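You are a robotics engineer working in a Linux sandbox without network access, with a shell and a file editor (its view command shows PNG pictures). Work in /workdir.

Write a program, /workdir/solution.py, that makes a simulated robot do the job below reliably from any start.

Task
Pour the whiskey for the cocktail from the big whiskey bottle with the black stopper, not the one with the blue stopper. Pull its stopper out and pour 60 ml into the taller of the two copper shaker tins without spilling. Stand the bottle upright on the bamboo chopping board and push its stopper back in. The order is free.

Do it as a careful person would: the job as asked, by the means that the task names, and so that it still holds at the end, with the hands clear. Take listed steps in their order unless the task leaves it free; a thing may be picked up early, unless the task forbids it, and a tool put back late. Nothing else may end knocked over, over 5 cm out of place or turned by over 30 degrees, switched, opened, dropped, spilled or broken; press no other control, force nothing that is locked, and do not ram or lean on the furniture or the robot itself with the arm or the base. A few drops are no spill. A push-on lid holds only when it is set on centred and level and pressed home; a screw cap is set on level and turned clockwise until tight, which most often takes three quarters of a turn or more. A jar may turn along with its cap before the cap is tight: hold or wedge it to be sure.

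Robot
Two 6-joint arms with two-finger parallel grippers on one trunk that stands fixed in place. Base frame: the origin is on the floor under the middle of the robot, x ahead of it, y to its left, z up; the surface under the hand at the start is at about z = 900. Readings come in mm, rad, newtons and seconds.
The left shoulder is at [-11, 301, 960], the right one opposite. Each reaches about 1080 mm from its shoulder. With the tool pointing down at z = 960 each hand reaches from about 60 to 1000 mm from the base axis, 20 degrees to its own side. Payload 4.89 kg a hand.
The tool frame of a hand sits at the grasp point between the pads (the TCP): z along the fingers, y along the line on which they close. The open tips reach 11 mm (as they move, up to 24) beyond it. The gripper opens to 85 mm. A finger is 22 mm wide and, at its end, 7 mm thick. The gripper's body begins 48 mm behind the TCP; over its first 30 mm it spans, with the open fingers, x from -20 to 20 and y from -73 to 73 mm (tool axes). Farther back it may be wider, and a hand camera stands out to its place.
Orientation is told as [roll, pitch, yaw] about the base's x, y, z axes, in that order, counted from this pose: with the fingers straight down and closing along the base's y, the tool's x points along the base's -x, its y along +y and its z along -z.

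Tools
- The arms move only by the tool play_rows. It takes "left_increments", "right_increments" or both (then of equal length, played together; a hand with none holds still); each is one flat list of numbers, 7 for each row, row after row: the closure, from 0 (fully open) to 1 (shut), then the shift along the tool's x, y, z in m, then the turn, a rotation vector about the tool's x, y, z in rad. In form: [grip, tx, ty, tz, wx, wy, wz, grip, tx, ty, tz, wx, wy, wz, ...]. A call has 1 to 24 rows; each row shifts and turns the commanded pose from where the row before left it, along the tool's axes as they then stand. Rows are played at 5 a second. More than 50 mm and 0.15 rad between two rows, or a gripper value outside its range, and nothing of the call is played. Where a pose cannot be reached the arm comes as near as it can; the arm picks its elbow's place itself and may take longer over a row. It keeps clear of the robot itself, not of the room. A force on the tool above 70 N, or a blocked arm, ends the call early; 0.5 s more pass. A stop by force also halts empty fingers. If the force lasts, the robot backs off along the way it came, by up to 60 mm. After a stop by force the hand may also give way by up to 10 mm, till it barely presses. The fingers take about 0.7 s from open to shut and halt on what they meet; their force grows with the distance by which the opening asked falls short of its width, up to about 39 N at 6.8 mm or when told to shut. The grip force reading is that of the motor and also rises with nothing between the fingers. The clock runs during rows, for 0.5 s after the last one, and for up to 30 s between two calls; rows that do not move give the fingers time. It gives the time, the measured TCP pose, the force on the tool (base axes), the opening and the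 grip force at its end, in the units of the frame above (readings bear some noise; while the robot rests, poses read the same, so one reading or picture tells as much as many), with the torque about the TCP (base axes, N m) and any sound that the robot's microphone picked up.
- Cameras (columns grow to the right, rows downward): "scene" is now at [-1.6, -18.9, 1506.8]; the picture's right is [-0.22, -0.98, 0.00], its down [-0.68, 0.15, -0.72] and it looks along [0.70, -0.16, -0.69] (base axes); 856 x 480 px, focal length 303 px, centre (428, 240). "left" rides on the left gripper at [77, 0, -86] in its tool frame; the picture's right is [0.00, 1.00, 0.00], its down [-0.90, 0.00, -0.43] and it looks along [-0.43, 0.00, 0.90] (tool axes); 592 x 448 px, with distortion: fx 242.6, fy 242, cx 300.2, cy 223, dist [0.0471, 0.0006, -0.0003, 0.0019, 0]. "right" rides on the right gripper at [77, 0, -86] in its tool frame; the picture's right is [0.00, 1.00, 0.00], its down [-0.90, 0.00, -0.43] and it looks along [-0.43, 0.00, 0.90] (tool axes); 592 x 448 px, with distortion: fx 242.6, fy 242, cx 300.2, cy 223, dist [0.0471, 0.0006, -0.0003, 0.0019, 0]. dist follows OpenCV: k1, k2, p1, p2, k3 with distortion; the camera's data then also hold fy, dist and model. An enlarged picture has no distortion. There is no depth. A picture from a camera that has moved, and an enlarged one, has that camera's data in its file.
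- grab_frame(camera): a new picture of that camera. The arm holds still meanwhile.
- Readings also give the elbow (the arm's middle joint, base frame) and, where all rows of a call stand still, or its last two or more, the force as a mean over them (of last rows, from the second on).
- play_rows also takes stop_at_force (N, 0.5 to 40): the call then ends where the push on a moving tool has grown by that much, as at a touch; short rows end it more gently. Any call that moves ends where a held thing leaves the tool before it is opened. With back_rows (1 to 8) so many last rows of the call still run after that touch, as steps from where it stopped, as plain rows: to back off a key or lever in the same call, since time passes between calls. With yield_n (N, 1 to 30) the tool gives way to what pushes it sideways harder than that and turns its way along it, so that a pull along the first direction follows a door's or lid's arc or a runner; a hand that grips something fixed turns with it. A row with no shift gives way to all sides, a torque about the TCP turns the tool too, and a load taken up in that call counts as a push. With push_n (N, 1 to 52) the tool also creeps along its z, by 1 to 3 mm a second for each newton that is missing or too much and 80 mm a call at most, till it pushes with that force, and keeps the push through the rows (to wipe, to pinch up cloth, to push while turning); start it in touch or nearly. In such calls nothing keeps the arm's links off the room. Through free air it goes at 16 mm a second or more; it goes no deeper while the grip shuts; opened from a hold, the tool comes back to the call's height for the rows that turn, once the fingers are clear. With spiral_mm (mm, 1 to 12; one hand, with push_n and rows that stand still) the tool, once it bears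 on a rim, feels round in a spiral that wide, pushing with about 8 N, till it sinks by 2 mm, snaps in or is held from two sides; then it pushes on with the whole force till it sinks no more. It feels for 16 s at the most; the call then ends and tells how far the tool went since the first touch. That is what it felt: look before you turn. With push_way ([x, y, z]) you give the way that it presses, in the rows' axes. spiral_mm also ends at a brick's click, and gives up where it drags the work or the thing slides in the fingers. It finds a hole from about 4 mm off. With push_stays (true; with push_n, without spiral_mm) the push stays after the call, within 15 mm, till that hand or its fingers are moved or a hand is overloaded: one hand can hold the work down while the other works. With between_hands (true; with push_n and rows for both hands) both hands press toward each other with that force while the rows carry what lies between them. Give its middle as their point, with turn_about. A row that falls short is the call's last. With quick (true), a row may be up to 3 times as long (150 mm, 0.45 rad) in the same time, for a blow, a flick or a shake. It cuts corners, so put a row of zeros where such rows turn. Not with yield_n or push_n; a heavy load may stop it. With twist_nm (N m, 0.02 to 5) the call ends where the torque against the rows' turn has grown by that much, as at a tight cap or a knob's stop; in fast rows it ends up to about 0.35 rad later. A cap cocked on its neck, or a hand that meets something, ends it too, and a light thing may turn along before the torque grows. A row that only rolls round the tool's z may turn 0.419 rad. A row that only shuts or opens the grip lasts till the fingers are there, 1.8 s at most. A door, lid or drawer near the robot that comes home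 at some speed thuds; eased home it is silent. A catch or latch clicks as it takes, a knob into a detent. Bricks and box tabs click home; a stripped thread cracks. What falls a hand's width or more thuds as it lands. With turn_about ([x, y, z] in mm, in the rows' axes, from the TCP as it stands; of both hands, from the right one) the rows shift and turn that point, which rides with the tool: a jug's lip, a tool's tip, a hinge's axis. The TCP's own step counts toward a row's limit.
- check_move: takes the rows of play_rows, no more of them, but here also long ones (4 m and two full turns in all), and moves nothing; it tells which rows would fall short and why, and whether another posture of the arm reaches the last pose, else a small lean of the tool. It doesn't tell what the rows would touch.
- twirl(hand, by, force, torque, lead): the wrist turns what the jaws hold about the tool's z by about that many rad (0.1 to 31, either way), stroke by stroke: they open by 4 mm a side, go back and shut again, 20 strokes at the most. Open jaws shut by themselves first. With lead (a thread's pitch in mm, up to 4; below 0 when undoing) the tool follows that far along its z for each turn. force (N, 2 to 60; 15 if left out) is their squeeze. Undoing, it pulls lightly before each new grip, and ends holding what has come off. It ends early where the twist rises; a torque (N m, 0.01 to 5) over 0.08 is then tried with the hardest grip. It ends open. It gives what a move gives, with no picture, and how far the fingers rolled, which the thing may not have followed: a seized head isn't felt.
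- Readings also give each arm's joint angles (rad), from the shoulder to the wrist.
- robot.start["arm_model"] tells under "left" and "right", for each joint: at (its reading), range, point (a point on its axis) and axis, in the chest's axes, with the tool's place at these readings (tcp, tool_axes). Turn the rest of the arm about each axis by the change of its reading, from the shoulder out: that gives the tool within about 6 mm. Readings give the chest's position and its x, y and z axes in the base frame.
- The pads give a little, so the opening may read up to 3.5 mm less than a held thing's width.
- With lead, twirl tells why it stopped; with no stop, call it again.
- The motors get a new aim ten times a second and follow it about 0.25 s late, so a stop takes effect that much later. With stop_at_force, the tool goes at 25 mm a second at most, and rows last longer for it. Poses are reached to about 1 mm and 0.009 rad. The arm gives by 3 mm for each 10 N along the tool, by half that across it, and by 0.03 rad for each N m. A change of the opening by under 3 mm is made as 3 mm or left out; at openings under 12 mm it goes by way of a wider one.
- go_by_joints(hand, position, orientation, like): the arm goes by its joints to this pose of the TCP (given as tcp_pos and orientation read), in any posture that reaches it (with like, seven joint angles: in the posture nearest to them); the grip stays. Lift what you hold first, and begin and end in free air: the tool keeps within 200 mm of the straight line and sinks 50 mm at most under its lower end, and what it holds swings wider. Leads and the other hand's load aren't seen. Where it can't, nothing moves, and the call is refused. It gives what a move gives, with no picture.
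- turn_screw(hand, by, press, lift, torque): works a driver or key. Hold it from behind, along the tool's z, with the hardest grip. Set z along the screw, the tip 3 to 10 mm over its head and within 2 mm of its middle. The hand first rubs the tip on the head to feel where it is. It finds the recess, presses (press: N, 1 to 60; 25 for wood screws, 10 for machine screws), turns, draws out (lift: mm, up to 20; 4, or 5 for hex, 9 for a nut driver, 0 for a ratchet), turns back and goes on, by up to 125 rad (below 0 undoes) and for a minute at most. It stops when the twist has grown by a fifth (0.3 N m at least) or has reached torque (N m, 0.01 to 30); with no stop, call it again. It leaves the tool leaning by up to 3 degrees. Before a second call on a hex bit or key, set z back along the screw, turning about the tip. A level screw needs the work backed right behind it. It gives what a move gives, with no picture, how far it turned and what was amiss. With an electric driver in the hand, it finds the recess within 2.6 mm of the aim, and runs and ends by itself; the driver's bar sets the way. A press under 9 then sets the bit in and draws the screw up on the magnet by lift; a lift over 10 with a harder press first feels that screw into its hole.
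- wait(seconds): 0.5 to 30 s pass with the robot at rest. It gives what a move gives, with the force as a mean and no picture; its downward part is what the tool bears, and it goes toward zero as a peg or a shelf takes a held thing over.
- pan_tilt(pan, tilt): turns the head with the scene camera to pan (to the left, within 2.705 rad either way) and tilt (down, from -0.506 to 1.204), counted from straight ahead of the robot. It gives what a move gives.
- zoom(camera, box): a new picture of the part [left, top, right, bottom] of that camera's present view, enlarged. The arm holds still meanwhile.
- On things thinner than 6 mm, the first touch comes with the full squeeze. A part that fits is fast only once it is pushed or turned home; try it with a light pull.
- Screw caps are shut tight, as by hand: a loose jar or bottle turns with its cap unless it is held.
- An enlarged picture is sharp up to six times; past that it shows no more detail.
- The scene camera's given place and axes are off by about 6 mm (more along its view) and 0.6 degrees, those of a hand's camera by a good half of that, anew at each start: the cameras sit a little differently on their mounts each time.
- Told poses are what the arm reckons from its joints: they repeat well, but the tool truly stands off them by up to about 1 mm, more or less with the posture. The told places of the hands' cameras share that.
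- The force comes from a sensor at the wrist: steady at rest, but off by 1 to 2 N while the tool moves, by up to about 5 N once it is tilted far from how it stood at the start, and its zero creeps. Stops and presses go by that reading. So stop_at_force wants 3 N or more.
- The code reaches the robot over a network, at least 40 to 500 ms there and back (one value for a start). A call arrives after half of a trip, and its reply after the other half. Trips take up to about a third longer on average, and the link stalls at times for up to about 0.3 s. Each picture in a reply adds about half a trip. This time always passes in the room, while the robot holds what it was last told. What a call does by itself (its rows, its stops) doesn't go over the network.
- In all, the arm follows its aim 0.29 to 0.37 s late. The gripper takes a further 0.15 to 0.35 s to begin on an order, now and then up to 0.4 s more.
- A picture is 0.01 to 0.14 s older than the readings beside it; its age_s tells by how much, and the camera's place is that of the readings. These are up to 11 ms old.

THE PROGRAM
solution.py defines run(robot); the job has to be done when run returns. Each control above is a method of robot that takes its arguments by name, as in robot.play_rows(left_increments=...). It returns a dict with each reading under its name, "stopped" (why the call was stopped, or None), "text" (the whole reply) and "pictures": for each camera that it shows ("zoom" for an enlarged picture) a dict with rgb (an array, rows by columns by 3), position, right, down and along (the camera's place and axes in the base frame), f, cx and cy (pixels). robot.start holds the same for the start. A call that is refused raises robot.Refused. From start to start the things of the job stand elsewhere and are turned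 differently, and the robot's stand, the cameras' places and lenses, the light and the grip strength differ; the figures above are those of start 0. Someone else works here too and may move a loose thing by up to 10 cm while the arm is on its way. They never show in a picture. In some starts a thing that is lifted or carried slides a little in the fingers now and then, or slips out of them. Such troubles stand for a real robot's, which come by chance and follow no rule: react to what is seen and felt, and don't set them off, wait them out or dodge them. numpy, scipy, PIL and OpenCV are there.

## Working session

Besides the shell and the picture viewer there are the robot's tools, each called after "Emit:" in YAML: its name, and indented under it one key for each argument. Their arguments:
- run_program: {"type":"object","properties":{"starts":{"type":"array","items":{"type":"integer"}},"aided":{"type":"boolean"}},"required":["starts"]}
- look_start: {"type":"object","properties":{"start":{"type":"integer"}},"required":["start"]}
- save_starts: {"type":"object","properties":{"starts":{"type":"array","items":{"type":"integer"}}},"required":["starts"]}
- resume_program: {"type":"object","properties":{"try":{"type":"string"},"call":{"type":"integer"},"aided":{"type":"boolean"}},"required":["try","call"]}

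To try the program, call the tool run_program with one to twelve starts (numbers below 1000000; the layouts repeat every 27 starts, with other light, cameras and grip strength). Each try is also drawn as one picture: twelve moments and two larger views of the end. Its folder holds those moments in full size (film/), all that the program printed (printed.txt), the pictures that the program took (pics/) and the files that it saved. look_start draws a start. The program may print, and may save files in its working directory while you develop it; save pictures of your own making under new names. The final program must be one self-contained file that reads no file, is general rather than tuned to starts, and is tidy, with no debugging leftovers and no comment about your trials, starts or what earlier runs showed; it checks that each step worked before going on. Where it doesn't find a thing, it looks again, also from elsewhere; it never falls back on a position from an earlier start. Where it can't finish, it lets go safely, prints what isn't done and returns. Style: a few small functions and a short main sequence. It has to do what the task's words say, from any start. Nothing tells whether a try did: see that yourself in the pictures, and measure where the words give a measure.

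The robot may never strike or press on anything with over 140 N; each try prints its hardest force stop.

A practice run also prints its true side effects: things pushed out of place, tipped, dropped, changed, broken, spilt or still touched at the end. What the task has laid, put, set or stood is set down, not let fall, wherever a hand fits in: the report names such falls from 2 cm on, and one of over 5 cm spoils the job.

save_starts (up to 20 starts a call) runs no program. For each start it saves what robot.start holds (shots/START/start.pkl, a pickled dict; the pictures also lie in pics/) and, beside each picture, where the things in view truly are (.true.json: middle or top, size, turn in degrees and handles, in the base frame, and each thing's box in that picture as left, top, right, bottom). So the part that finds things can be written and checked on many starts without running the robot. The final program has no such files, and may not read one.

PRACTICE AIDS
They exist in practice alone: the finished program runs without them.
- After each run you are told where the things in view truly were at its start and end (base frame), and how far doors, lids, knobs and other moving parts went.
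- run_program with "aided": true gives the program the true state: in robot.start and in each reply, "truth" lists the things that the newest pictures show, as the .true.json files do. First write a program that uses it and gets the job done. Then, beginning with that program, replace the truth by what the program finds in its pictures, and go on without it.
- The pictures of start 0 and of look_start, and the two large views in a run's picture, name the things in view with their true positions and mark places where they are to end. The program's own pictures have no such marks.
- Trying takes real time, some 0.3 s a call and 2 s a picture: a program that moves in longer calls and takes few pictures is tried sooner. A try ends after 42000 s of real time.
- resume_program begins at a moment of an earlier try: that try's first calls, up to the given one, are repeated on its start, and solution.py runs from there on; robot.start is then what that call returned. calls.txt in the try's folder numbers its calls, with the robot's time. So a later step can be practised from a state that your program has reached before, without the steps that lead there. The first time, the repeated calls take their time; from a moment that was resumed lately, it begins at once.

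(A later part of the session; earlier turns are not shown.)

```bash
cd /workdir && cat build.sh && wc -l src/*.py && cat src/a_base.py
```

```text
#!/bin/bash
# build.sh dry|wet|final [extra]
cd /workdir
cat src/a_base.py src/b_vision.py src/c_steps.py > solution.py
if [ $1 != final ]; then cat src/z_debug.py >> solution.py; [ $1 = dry ] && echo "DRY=True" >> solution.py || echo "DRY=False" >> solution.py; fi
[ -n "$2" ] && cat $2 >> solution.py
python3 -m py_compile solution.py
  148 src/a_base.py
  292 src/b_vision.py
  521 src/c_steps.py
   99 src/z_debug.py
 1060 total
"""Pour 60 ml from the black-stoppered whiskey bottle into the tall shaker tin.

The left hand carries the bottle by its neck to the chopping board, takes it there by
its body and pours. The right hand draws the stopper, keeps it and pushes it back.
The amount is read from the level in the bottle, held up before the head camera.

Lengths are in mm and angles in degrees. A pose is a 4 x 4 matrix. A hand's pose has x
along the fingers and y along their closing line; the bottle's pose has its origin in
the middle of the foot, z up its axis and x along its wide side, away from the hand.
"""
from itertools import product

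import cv2
import numpy as np
from scipy.spatial.transform import Rotation

WANTED_ML = 60.0
COUNTER_Z, BOARD_Z = 900.0, 918.0
TIN_HEIGHT, TIN_RADIUS = 176.0, 45.5

# The bottle; heights are above its foot.
HALF_WIDTH, HALF_DEPTH, CORNER = 51.9, 29.0, 14.4
BAND_Z, BAND_WIDTH = 236.5, 28.5        # the green band round the neck
MOUTH_Z, STOPPER_TOP = 258.0, 274.0
STOPPER_OUTLINE = np.array([[9.5, 0], [9.5, -17.5], [17.5, -17.5], [17.5, -32.5],
                            [-17.5, -32.5], [-17.5, -17.5], [-9.5, -17.5], [-9.5, 0]])
CORK_REACH = 35.0                       # of the cork's tip beyond the grasp point
NECK_GAP, BODY_GAP, STOPPER_GAP = 29.0, 57.0, 35.0
ML_PER_MM = 4.7

UP = np.array([0.0, 0.0, 1.0])
HOUSING_CORNER = np.array([-108.0, 0.0, -98.0, 1.0])    # of a hand's camera, seen from the side
FINGER_OUTLINE = np.array([[0, 0], [7, 0], [24, 20], [0, 20]])    # of a tip, as its hand's camera sees it
TOOL_AXES = np.array([[0.0, 0.0, 1.0], [0.0, 1.0, 0.0], [-1.0, 0.0, 0.0]])


class Trouble(Exception):
    """A step did not work."""


# ---------------------------------------------------------------- poses and hands

def heading(azimuth):
    return np.array([np.cos(np.radians(azimuth)), np.sin(np.radians(azimuth)), 0.0])


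def pose(place, azimuth=0.0, pitch=0.0):
    """The pose at place, turned left by azimuth and then tipped forward by pitch."""
    out = np.eye(4)
    out[:3, :3] = Rotation.from_euler("ZY", [azimuth, pitch], degrees=True).as_matrix()
    out[:3, 3] = place
    return out


def raised(at, height):
    return pose(UP * height) @ at


def drawn_back(at, distance):
    return at @ pose([-distance, 0, 0])


def turn_between(a, b):
    return Rotation.from_matrix(a[:3, :3].T @ b[:3, :3]).as_rotvec()


def eased(poses, speed):
    """Poses for single rows along the given ones, starting and ending gently."""
    legs = list(zip(poses, poses[1:]))
    lengths = [max(np.linalg.norm(b[:3, 3] - a[:3, 3]), 300 * np.linalg.norm(turn_between(a, b)), 0.01)
               for a, b in legs]
    count = int(np.ceil(sum(lengths) / speed)) + 2
    steps = np.minimum(np.minimum(np.arange(count), np.arange(count)[::-1]) + 1, 3)
    out = []
    for t in np.interp(np.cumsum(steps) / steps.sum() * sum(lengths),
                       np.cumsum([0] + lengths), np.arange(len(poses))):
        leg = min(int(t), len(legs) - 1)
        (a, b), part = legs[leg], t - leg
        between = a + (b - a) * part
        between[:3, :3] = a[:3, :3] @ Rotation.from_rotvec(turn_between(a, b) * part).as_matrix()
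        out.append(between)
    return out


class Hand:
    """One arm: `at` is where it is, `aim` where it was last sent."""

    def __init__(self, robot, side):
        self.robot, self.side, self.aim, self.closure, self.heard = robot, side, None, 0.0, ""
        self.read(robot.start)

    def read(self, reply):
        self.at = pose(reply[self.side + "_tcp_pos"])
        turn = Rotation.from_euler("xyz", reply[self.side + "_orientation"]).as_matrix()
        self.at[:3, :3] = turn @ pose([0, 0, 0], 0, 90)[:3, :3]
        self.gap = reply[self.side + "_finger_gap"]
        self.heard += reply.get("heard") or ""
        self.force = np.array(reply.get(self.side + "_mean force", reply[self.side + "_force"]))
        if (self.aim is None or reply["stopped"] or np.abs(self.at - self.aim)[:3, 3].max() > 2.5
                or np.linalg.norm(turn_between(self.at, self.aim)) > 0.025):
            self.aim = self.at.copy()
        return reply

    def rows(self, poses):
        numbers = []
        for a, b in zip([self.aim] + poses, poses):
            shift = a[:3, :3].T @ (b[:3, 3] - a[:3, 3]) / 1000
            numbers += [self.closure, *(shift @ TOOL_AXES), *(turn_between(a, b) @ TOOL_AXES)]
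        return {self.side + "_increments": [float(n) for n in numbers]}

    def play(self, poses, **feel):
        """One row for each pose. Returns why the hand stopped early, or None."""
        for first in range(0, len(poses), 24):
            part = poses[first:first + 24]
            reply = self.robot.play_rows(**self.rows(part), **feel)
            self.aim = part[-1]
            if self.read(reply)["stopped"]:
                return reply["stopped"]
        return None

    def go(self, *poses, speed=25.0):
        """Go as near to the last pose as the arm gets."""
        return self.play(eased([self.aim, *poses], speed))

    def move(self, *poses, speed=32.0):
        """Go through free air; speed is in mm a row."""
        stopped = self.go(*poses, speed=speed)
        if stopped or np.linalg.norm(self.at[:3, 3] - poses[-1][:3, 3]) > 8:
            raise Trouble(f"the {self.side} hand did not get through ({stopped or 'out of reach'})")

    def feel(self, goal, force, speed=2.5):
        """Go toward goal until something is touched; tells whether it was."""
        return self.play(eased([self.aim, goal], speed), stop_at_force=force) is not None

    def reaches(self, *poses):
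        return "every row is in reach" in self.robot.check_move(**self.rows(list(poses)))["text"]

    def jaws(self, opening):
        self.closure = 1 - opening / 85
        self.play([self.aim] * 2)

    def holds(self, width):
        return self.closure == 1 and abs(self.gap - width) < 3.5

    def rest(self, seconds=0.5):
        self.read(self.robot.wait(seconds=seconds))
```

```bash
cd /workdir && cat src/c_steps.py
```

```text
# ---------------------------------------------------------------- moving the bottle

SIDE_GRIP = pose([-21, 0, 105], 0, 20)      # the left hand on the bottle's body
ASIDE = pose([400, 330, 1330], 0, 90)       # the left hand out of the way
PARKED = pose([470, -470, 1380], 0, 90)     # the right hand out of the way
SHOW_AT = np.array([440.0, 0.0, 1440.0])    # the bottle's foot before the head camera


class Scene:
    """The robot, and what is known of the things."""

    def __init__(self, robot):
        self.robot = robot
        self.left, self.right = Hand(robot, "left"), Hand(robot, "right")
        self.cameras = Cameras(robot)
        self.eye_error = np.zeros(3)    # of the left hand's camera, in the hand's axes
        self.neighbours = []    # feet of the other bottles
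        self.foot = None        # where the bottle stands, or last stood
        self.azimuth = None     # from which the left hand takes it there
        self.ready = False      # it stands on the board with its wide side along that azimuth
        self.hold = None        # its pose in the left hand
        self.open = False       # its stopper is out
        self.tin = None         # the middle of the tall tin's rim
        self.scale = None       # true lengths on the held bottle over those that the head camera sees
        self.full = None        # the level's depth below the band before the first portion
        self.late = 0.0         # how much farther than reckoned the bottle has to be tipped
        self.poured = 0.0


def off_line(points, start, way, length):
    """How far the points lie, seen from above, from the line that runs from start along way."""
    offset = (np.asarray(points) - start)[..., :2]
    along = np.clip(offset @ way[:2], 0, length)
    return np.linalg.norm(offset - along[..., None] * way[:2], axis=-1)


def check_eye(scene):
    """Take the left hand aside and find where its camera truly sits."""
    left = scene.left
    left.go(raised(left.aim, max(ASIDE[2, 3] - left.aim[2, 3], 0)), ASIDE, speed=32)
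    for azimuth in (0, 25, -25):
        left.move(pose(ASIDE[:3, 3], azimuth, 90))
        error = find_eye_error(scene.cameras.look("left"), left.at)
        if error is not None:
            scene.eye_error = error
            return


def survey(scene):
    """Find the three bottles with the head camera, else with the left hand's."""
    cameras = scene.cameras
    for y in (-100, 150, -350, None):
        if y is None:
            scene.left.move(pose([480, 150, 1400], -35, 60))
            picture = cameras.look("left")
        else:
            target = np.array([700, y, 1090])
            cameras.turn_head(target)
            picture = cameras.zoom("scene", target, 560)
        scene.foot = find_bottle(picture, OPEN_RYE if scene.open else RYE)
        others = [find_bottle(picture, parts) for parts in (WHEAT, BITTERS)]
        scene.neighbours = [foot for foot in others if foot is not None]
        if scene.foot is not None:
            return
    raise Trouble("the bottle with the black stopper is not to be seen")


def sight_bottle(scene):
    """Look at the neck with the left hand's camera. Returns how far the bottle stands off."""
    picture = scene.cameras.look("left")
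    near, eye = scene.foot + UP * BAND_Z, picture["position"]
    for reach in (170, 50):
        if reach == 50:
            picture = scene.cameras.zoom("left", near + UP * 12, 120)
        band = find_band(picture, near, reach, stoppered=not scene.open)
        if band is None:
            raise Trouble("the bottle's neck is not to be seen")
        near = eye + (band[0] - eye) * BAND_WIDTH / band[1]
    front = 1 - BAND_WIDTH / 2 / np.linalg.norm((near - eye)[:2])
    x, y, z = eye + (near - eye) * [1, 1, front] + scene.left.at[:3, :3] @ scene.eye_error - UP * BAND_Z
    before, scene.foot = scene.foot, np.array([x, y, min(COUNTER_Z, BOARD_Z, key=lambda top: abs(top - z))])
    return np.linalg.norm(scene.foot - before)


def neck_grip(foot, azimuth, pitch):
    return drawn_back(pose(foot + UP * 232, azimuth, pitch), 3)


def plan_neck_grip(scene):
    """The azimuth and pitch of a grip that keeps clear of the other bottles and, if any does, is in reach."""
    def cost(azimuth):
        room = off_line([*scene.neighbours, np.zeros(3)], scene.foot, -heading(azimuth), 250).min()
        return abs(azimuth + 45) - 3 * min(room, 115)

    azimuths = sorted(range(-85, -4, 10), key=cost)[:6]
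    for spare, azimuth, pitch in product((16, 0), azimuths, (30, 22, 15)):
        grip = neck_grip(scene.foot + heading(azimuth) * spare, azimuth, pitch)
        if scene.left.reaches(drawn_back(grip, 170), grip, raised(grip, 40)):
            return azimuth, pitch
    return azimuths[0], 15


def close_in(scene):
    """Go toward the neck, looking twice on the way. Returns the grip's azimuth and pitch."""
    for _ in range(5):
        choice = plan_neck_grip(scene)
        for distance in (170, 60):
            scene.left.move(drawn_back(neck_grip(scene.foot, *choice), distance))
            if sight_bottle(scene) > 13:
                break
        else:
            return choice
    raise Trouble("the bottle does not stay in its place")


def lift_by_neck(scene):
    left = scene.left
    left.jaws(70)
    azimuth, pitch = close_in(scene)
    grip = neck_grip(scene.foot, azimuth, pitch)
    left.move(drawn_back(grip, 45))
    if left.feel(grip, 6, speed=5):
        raise Trouble("the hand met something on its way to the neck")
    left.jaws(0)
    if not left.holds(NECK_GAP):
        raise Trouble("the fingers missed the neck")
    scene.hold, scene.azimuth = np.linalg.inv(grip) @ pose(scene.foot, azimuth), azimuth
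    carry(scene, pose(scene.foot + UP * 25, azimuth), speed=8)
    height = next((h for h in (310, 200, 120, 70) if left.reaches(raised(grip, h + 10))), 25)
    inward = -heading(azimuth) * 160 * (height < 310)
    carry(scene, pose(scene.foot + UP * height, azimuth), pose(scene.foot + UP * 310 + inward, azimuth))


def carry(scene, *places, speed=26.0):
    """Move the held bottle through these poses of its own."""
    gap = scene.left.gap
    scene.left.move(*(place @ np.linalg.inv(scene.hold) for place in places), speed=speed)
    if not scene.left.holds(gap):
        raise Trouble("the bottle slipped out")


def measure_turn(scene):
    """The angle from the hand's azimuth to the bottle's wide side, from three outlines."""
    foot, turns, scales = SHOW_AT - UP * 125, np.arange(-90.0, 90.0), np.linspace(0.94, 1.06, 25)[:, None]
    misfit = (40 * (scales - 1)) ** 2
    scene.cameras.turn_head(SHOW_AT)
    for azimuth in (-20, -62, -104):
        carry(scene, pose(foot, azimuth))
        picture = scene.cameras.zoom("scene", foot + UP * 120, 330)
        width = np.ptp(find_outline(picture, foot, (60, 130)))
        misfit = misfit + (scales * outline_width(azimuth + turns - 90, foot[0] - picture["position"][0]) - width) ** 2
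    if misfit.min() > 40:
        raise Trouble("the bottle's outline does not fit its shape")
    return turns[misfit.min(0).argmin()]


def look_at_board(scene):
    for y in (100, 300, -100):
        board = find_board(scene.cameras.turn_head([550, y, BOARD_Z]))
        if board is not None and len(board[0]):
            return board
    raise Trouble("no free place is to be seen on the chopping board")


def choose_place(scene, turn):
    """A free place on the board, the azimuth for the grip on the body there, and that of the neck grip."""
    places, room, clutter = look_at_board(scene)
    options = []
    for azimuth in range(-95, -14, 5):
        neck_azimuth = (azimuth - turn + 145) % 180 - 145
        lanes = [off_line([*clutter, np.zeros(3)], place, -heading(azimuth), 300).min() for place in places]
        strain = 0.1 * abs(azimuth + 60) + max(abs(neck_azimuth + 55) - 45, 0)
        worth = np.minimum(room, 80) + np.minimum(lanes, 55) - 0.05 * places[:, 1] - strain
        for x in (490, 530, 570):
            best = (worth - 0.05 * np.abs(places[:, 0] - x)).argmax()
            options.append((0.05 * x - worth[best], azimuth, neck_azimuth, best))
    for _, azimuth, neck_azimuth, best in sorted(options):
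        place = places[best]
        down = pose(place, neck_azimuth) @ np.linalg.inv(scene.hold)
        cramped = place + [-30, 10, 0]
        views = [body_view(cramped, a) for a in (neck_azimuth, azimuth)]
        if scene.left.reaches(down, *views, drawn_back(pose(cramped, azimuth), 80) @ SIDE_GRIP):
            return place, azimuth, neck_azimuth
    raise Trouble("no free place on the chopping board is in reach")


def let_go(scene):
    scene.left.jaws(85)
    scene.hold = None
    scene.left.go(pose(-heading(scene.azimuth) * 80) @ scene.left.aim)


def set_down(scene, feel_from=110):
    """Lower the held bottle over scene.foot till it bears, and let it go."""
    left, place = scene.left, pose(scene.foot, scene.azimuth)
    height = min((left.at @ scene.hold)[2, 3] - scene.foot[2], 300)
    carry(scene, raised(place, height), raised(place, min(height, feel_from)), speed=22)
    left.rest()
    hanging = left.force[2]
    for goal, speed in ((min(height, 30), 5), (-20, 2), (-20, 2), (-20, 2)):
        if left.feel(raised(place, goal) @ np.linalg.inv(scene.hold), 5, speed):
            left.go(raised(left.aim, -2.5))
            left.rest()
            if left.force[2] > hanging + 4:
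                return let_go(scene)
    raise Trouble("nothing was felt under the bottle")


def bring_to_board(scene):
    """Stand the bottle on the board with a narrow side toward the left hand."""
    check_eye(scene)
    survey(scene)
    lift_by_neck(scene)
    scene.foot, azimuth, scene.azimuth = choose_place(scene, measure_turn(scene))
    set_down(scene)
    scene.azimuth, scene.ready = azimuth, True


def body_view(foot, azimuth):
    """Where the left hand looks from before it takes the body."""
    return pose(foot, azimuth) @ pose([-98, 0, 110]) @ SIDE_GRIP


def locate_bottle(scene):
    """Go round the bottle on the board to its narrow side and sight it from there."""
    now = np.degrees(np.arctan2(scene.left.aim[1, 0], scene.left.aim[0, 0]))
    scene.left.move(*(body_view(scene.foot, azimuth) for azimuth in np.linspace(now, scene.azimuth, 5)))
    if sight_bottle(scene) > 28:
        raise Trouble("the bottle has been moved")
    scene.foot[2] = BOARD_Z


def take_body(scene):
    """Grip the bottle across its thickness as it stands on the board."""
    left = scene.left
    if scene.hold is not None:
        return
    if not scene.ready:
        bring_to_board(scene)
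    locate_bottle(scene)
    bottle = pose(scene.foot, scene.azimuth)
    left.move(drawn_back(bottle, 80) @ SIDE_GRIP, drawn_back(bottle, 55) @ SIDE_GRIP)
    left.feel(bottle @ SIDE_GRIP, 5, speed=4)
    if np.linalg.norm((left.at - bottle @ SIDE_GRIP)[:3, 3]) > 6:
        raise Trouble("the hand met something on its way to the body")
    left.jaws(0)
    if not left.holds(BODY_GAP):
        raise Trouble("the fingers do not lie flat on the bottle")
    scene.hold = np.linalg.inv(left.at) @ bottle


# ---------------------------------------------------------------- the stopper

def draw_stopper(scene):
    take_body(scene)
    right = scene.right
    grip = pose(scene.foot + UP * (STOPPER_TOP + 3), scene.azimuth, 90)
    right.move(raised(grip, 65), raised(grip, 35))
    if right.feel(grip, 6, speed=5):
        raise Trouble("the hand met something on its way to the stopper")
    right.jaws(0)
    if not right.holds(STOPPER_GAP):
        raise Trouble("the fingers missed the stopper")
    right.move(raised(grip, 45), speed=3)
    if not right.holds(STOPPER_GAP):
        raise Trouble("the stopper slipped out of the fingers")
    scene.open = True
    right.go(raised(grip, 65), PARKED, speed=32)


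def measure_cork(scene):
    """Show the stopper to the head camera. Returns the pose of the cork's tip in the right hand."""
    place = np.array([430.0, -200.0, 1410.0])
    x, y, z = place - scene.cameras.turn_head(place)["position"]
    sight = pose(place, np.degrees(np.arctan2(y, x)), np.degrees(np.arctan2(-z, np.hypot(x, y))))
    scene.right.move(sight @ pose([0, 0, 0], -90, 90))
    if not scene.right.holds(STOPPER_GAP):
        raise Trouble("the stopper slipped out of the fingers")
    return find_cork(scene.cameras.zoom("scene", place - UP * 17, 140), scene.right.at)


def seat_stopper(scene):
    """Feel the cork into the mouth, push it down and let it go."""
    right = scene.right
    touch = pose(scene.foot + UP * MOUTH_Z, scene.azimuth) @ np.linalg.inv(measure_cork(scene))
    right.move(raised(touch, 45), raised(touch, 20))
    right.rest()
    if not right.feel(raised(touch, -25), 5, speed=2):
        raise Trouble("the bottle was not felt under the cork")
    down, inside = list(-right.at[2, :3] @ TOOL_AXES), touch[2, 3] - 10
    for push in ({"push_n": 9}, {"push_n": 25, "spiral_mm": 7}):
        if right.at[2, 3] > inside:
            right.play([right.aim] * 6, push_way=down, **push)
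    if right.at[2, 3] > inside:
        raise Trouble("the cork did not find the mouth")
    if "snap" not in right.heard and np.linalg.norm((right.at[:3, 3] - scene.foot)[:2]) > 14:
        raise Trouble("the cork sank beside the neck")
    right.jaws(70)
    scene.open = False
    right.go(raised(right.aim, 50))


def push_stopper(scene):
    take_body(scene)
    right = scene.right
    if scene.open:
        right.heard = ""
        seat_stopper(scene)
    if "snap" not in right.heard:
        top = pose(scene.foot + UP * (STOPPER_TOP + 24), scene.azimuth, 90)
        right.move(raised(top, 25))
        right.jaws(0)
        right.feel(raised(top, -10), 5, speed=2)
        right.play([right.aim] * 10, push_n=50)
        right.go(raised(top, 35))
    if "snap" not in right.heard:
        raise Trouble("the stopper did not snap home")
    right.go(PARKED, speed=32)
    let_go(scene)
    locate_bottle(scene)


# ---------------------------------------------------------------- pouring

READY_TILT = 68.0       # short of pouring, however full the bottle is


def flow_tilt(ullage):
    """The tilt at which whiskey starts to run when its level stands that far below the band."""
    return 78.7 + (ullage - 85.5) / 5.25


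def tilt_for(portion):
    """How far beyond that tilt one tip has to go to pour so many ml."""
    return (max(portion, 0) / 3.65) ** (2 / 3)


def sight_band(scene, picture):
    """Where the head camera sees the front of the held bottle's band."""
    neck = (scene.left.at @ scene.hold @ [0, 0, BAND_Z, 1])[:3]
    band = find_band(picture, neck + np.cross(UP, sideways(picture, neck)) * BAND_WIDTH / 2, 60)
    if band is None or abs(band[0][2] - neck[2]) > 40:
        raise Trouble("the bottle has slid far in the fingers")
    return band[0]


def lift_by_body(scene):
    take_body(scene)
    go_to_tin(scene)
    carry(scene, pose(scene.foot + UP * 25, scene.azimuth), speed=8)
    carry(scene, pose(scene.foot + UP * 200, scene.azimuth))
    neck = scene.foot + UP * (200 + BAND_Z)
    scene.cameras.turn_head(neck)
    sight_band(scene, scene.cameras.zoom("scene", neck, 220))


def read_ullage(scene):
    """Hold the bottle up straight, however it has slid. Returns the level's depth below the band."""
    left = scene.left
    for _ in range(6):
        carry(scene, pose(SHOW_AT, -90))
        scene.cameras.turn_head(SHOW_AT + UP * 110)
        left.rest()
        foot = (left.at @ scene.hold)[:3, 3]
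        picture = scene.cameras.zoom("scene", foot + UP * 125, 350)
        band, edges = sight_band(scene, picture), find_outline(picture, foot, (25, 60))
        offset = (band - foot) @ sideways(picture, foot) - edges.mean()
        neck = pose([foot[0], *band[1:]] + view_error(picture, left.at), -90, np.degrees(-offset / (BAND_Z - 42)))
        before, scene.hold = scene.hold, np.linalg.inv(left.at) @ neck @ pose(-UP * BAND_Z)
        if np.linalg.norm((np.linalg.inv(scene.hold) - SIDE_GRIP)[:3, 3]) > 27:
            raise Trouble("the bottle has slid far in the fingers")
        if np.linalg.norm(turn_between(before, scene.hold)) < 0.025 and abs(before - scene.hold)[:3, 3].max() < 6:
            scene.scale = scene.scale or outline_width(0, foot[0] - picture["position"][0]) / np.ptp(edges)
            return scene.scale * (band[2] - find_level(picture, foot, edges[0] + 0.45 * offset))
    raise Trouble("the bottle keeps sliding in the fingers")


def go_to_tin(scene):
    """Find the tall tin with the right hand's camera and bring that hand to watch it."""
    for shift in ([0, 0, 0], [60, 170, 0], [-60, -130, 0]):
        scene.right.move(pose(shift) @ PARKED)
        scene.tin = find_tin(scene.cameras.look("right"), [520, -280], 330)
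        if scene.tin is not None:
            scene.right.move(pose(scene.tin + [60, -190, 250], 0, 90))
            tin_stays(scene)
            return
    raise Trouble("the tall shaker tin is not to be seen")


def tin_stays(scene):
    """Look at the tin again; tells whether it stands where it stood."""
    tin = find_tin(scene.cameras.look("right"), scene.tin, 150)
    if tin is None:
        raise Trouble("the tall shaker tin is not to be seen")
    before, scene.tin = scene.tin, tin
    return np.linalg.norm(tin - before) < 8


def over_tin(scene, tilt):
    """The bottle's pose with its neck just over the tin's rim and its body clear of the other bottles."""
    azimuth = max((-90, -75, -60, -45), key=lambda a: min(
        off_line([*scene.neighbours, np.zeros(3)], scene.tin, -heading(a), 270).min(), 90))
    return pose(scene.tin - heading(azimuth) * TIN_RADIUS + UP * 38, azimuth, tilt) @ pose(-UP * (MOUTH_Z - 34))


def true_up(scene):
    """Take the held bottle's tilt from a picture. Tells whether it was about as believed."""
    bottle = scene.left.at @ scene.hold
    middle = (bottle @ [0, 0, 125, 1])[:3]
    scene.cameras.turn_head(middle)
    lean = find_lean(scene.cameras.zoom("scene", middle, 230), bottle)
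    scene.hold = pose([0, 0, 0], 0, lean) @ scene.hold
    return abs(lean) < 1.5


def lower_to_tin(scene):
    """Bring the neck over the tin, tipped a little short of pouring."""
    for _ in range(4):
        carry(scene, raised(over_tin(scene, 50), 190))
        if not tin_stays(scene):
            continue
        carry(scene, raised(over_tin(scene, READY_TILT), 50), over_tin(scene, READY_TILT), speed=18)
        for _ in range(3):
            steady = true_up(scene)
            if not tin_stays(scene):
                break
            if steady:
                return
            carry(scene, over_tin(scene, READY_TILT))
        carry(scene, raised(scene.left.at @ scene.hold, 130))
    raise Trouble("the tin or the bottle does not stay in its place")


def tip(scene, start, beyond):
    """Tip the bottle for a moment that far beyond the tilt at which it starts to run."""
    rise = (1 - np.cos(np.linspace(0, np.pi, 6))) / 2
    up = np.r_[np.linspace(READY_TILT, start - 8, 5)[:-1], start - 8 + (beyond + 8) * rise]
    places = [over_tin(scene, tilt) for tilt in np.r_[up[1:], [up[-1]] * 3, up[::-1]]]
    if scene.left.play([place @ np.linalg.inv(scene.hold) for place in places]):
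        scene.left.go(places[0] @ np.linalg.inv(scene.hold))


def pour(scene):
    """Pour in portions, each sized from the level that the one before has left."""
    lift_by_body(scene)
    ullage = read_ullage(scene)
    scene.full = scene.full or ullage
    for _ in range(10):
        scene.poured = (ullage - scene.full) * ML_PER_MM
        missing = WANTED_ML - scene.poured
        if missing < 3:
            return set_down(scene)
        beyond = tilt_for(missing if missing < 30 else 0.55 * missing)
        lower_to_tin(scene)
        tip(scene, flow_tilt(ullage) + scene.late, beyond)
        carry(scene, raised(over_tin(scene, READY_TILT), 50), raised(over_tin(scene, 50), 190), speed=20)
        before, ullage = ullage, read_ullage(scene)
        scene.late += beyond - tilt_for((ullage - before) * ML_PER_MM)
    raise Trouble("the whiskey does not run")


# ---------------------------------------------------------------- the job

def recover(scene):
    """After a trouble: stand the bottle down if it is held, and bring both hands clear."""
    left, right = scene.left, scene.right
    if not scene.open:
        right.jaws(70)
    right.go(raised(right.aim, max(1265 - right.aim[2, 3], 0)), PARKED)
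    if scene.hold is not None:
        left.jaws(0)
    if scene.hold is None or left.gap < 15:
        left.jaws(85)
        left.go(drawn_back(left.aim, 85))
        scene.hold, scene.ready = None, False
        return
    offset = (left.at @ scene.hold)[:3, 3] - scene.foot
    if np.linalg.norm(offset[:2]) > 30:
        left.go(raised(left.aim, np.clip(300 - offset[2], 0, 190)))
    elif offset[2] < 3:
        return let_go(scene)
    set_down(scene, feel_from=300)


def lay_stopper_down(scene):
    places = look_at_board(scene)[0]
    over = pose(places[(places[:, 0] + places[:, 1]).argmin()] + UP * 320, 0, 90)
    scene.right.move(over, raised(over, -250))
    if scene.right.feel(raised(over, -300), 4):
        scene.right.jaws(70)
    scene.right.go(over)


def attempt(scene, step):
    """Do a step, starting it afresh after a trouble. Tells whether it was done."""
    for _ in range(5):
        try:
            step(scene)
            return True
        except (Trouble, scene.robot.Refused) as trouble:
            print("Trouble:", trouble)
            recover(scene)
    return False


def run(robot):
    scene = Scene(robot)
    poured = closed = False
    try:
        scene.right.go(PARKED, speed=32)
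        if attempt(scene, draw_stopper):
            poured = attempt(scene, pour)
            closed = attempt(scene, push_stopper)
        if scene.open and scene.right.holds(STOPPER_GAP):
            lay_stopper_down(scene)
    except (Trouble, robot.Refused) as trouble:
        print("Trouble:", trouble)
    if not poured:
        print(f"Not done: pouring {WANTED_ML:.0f} ml; {scene.poured:.0f} ml were measured out.")
    if not closed:
        print("Not done: standing the bottle on the board with its stopper pushed back in.")
```

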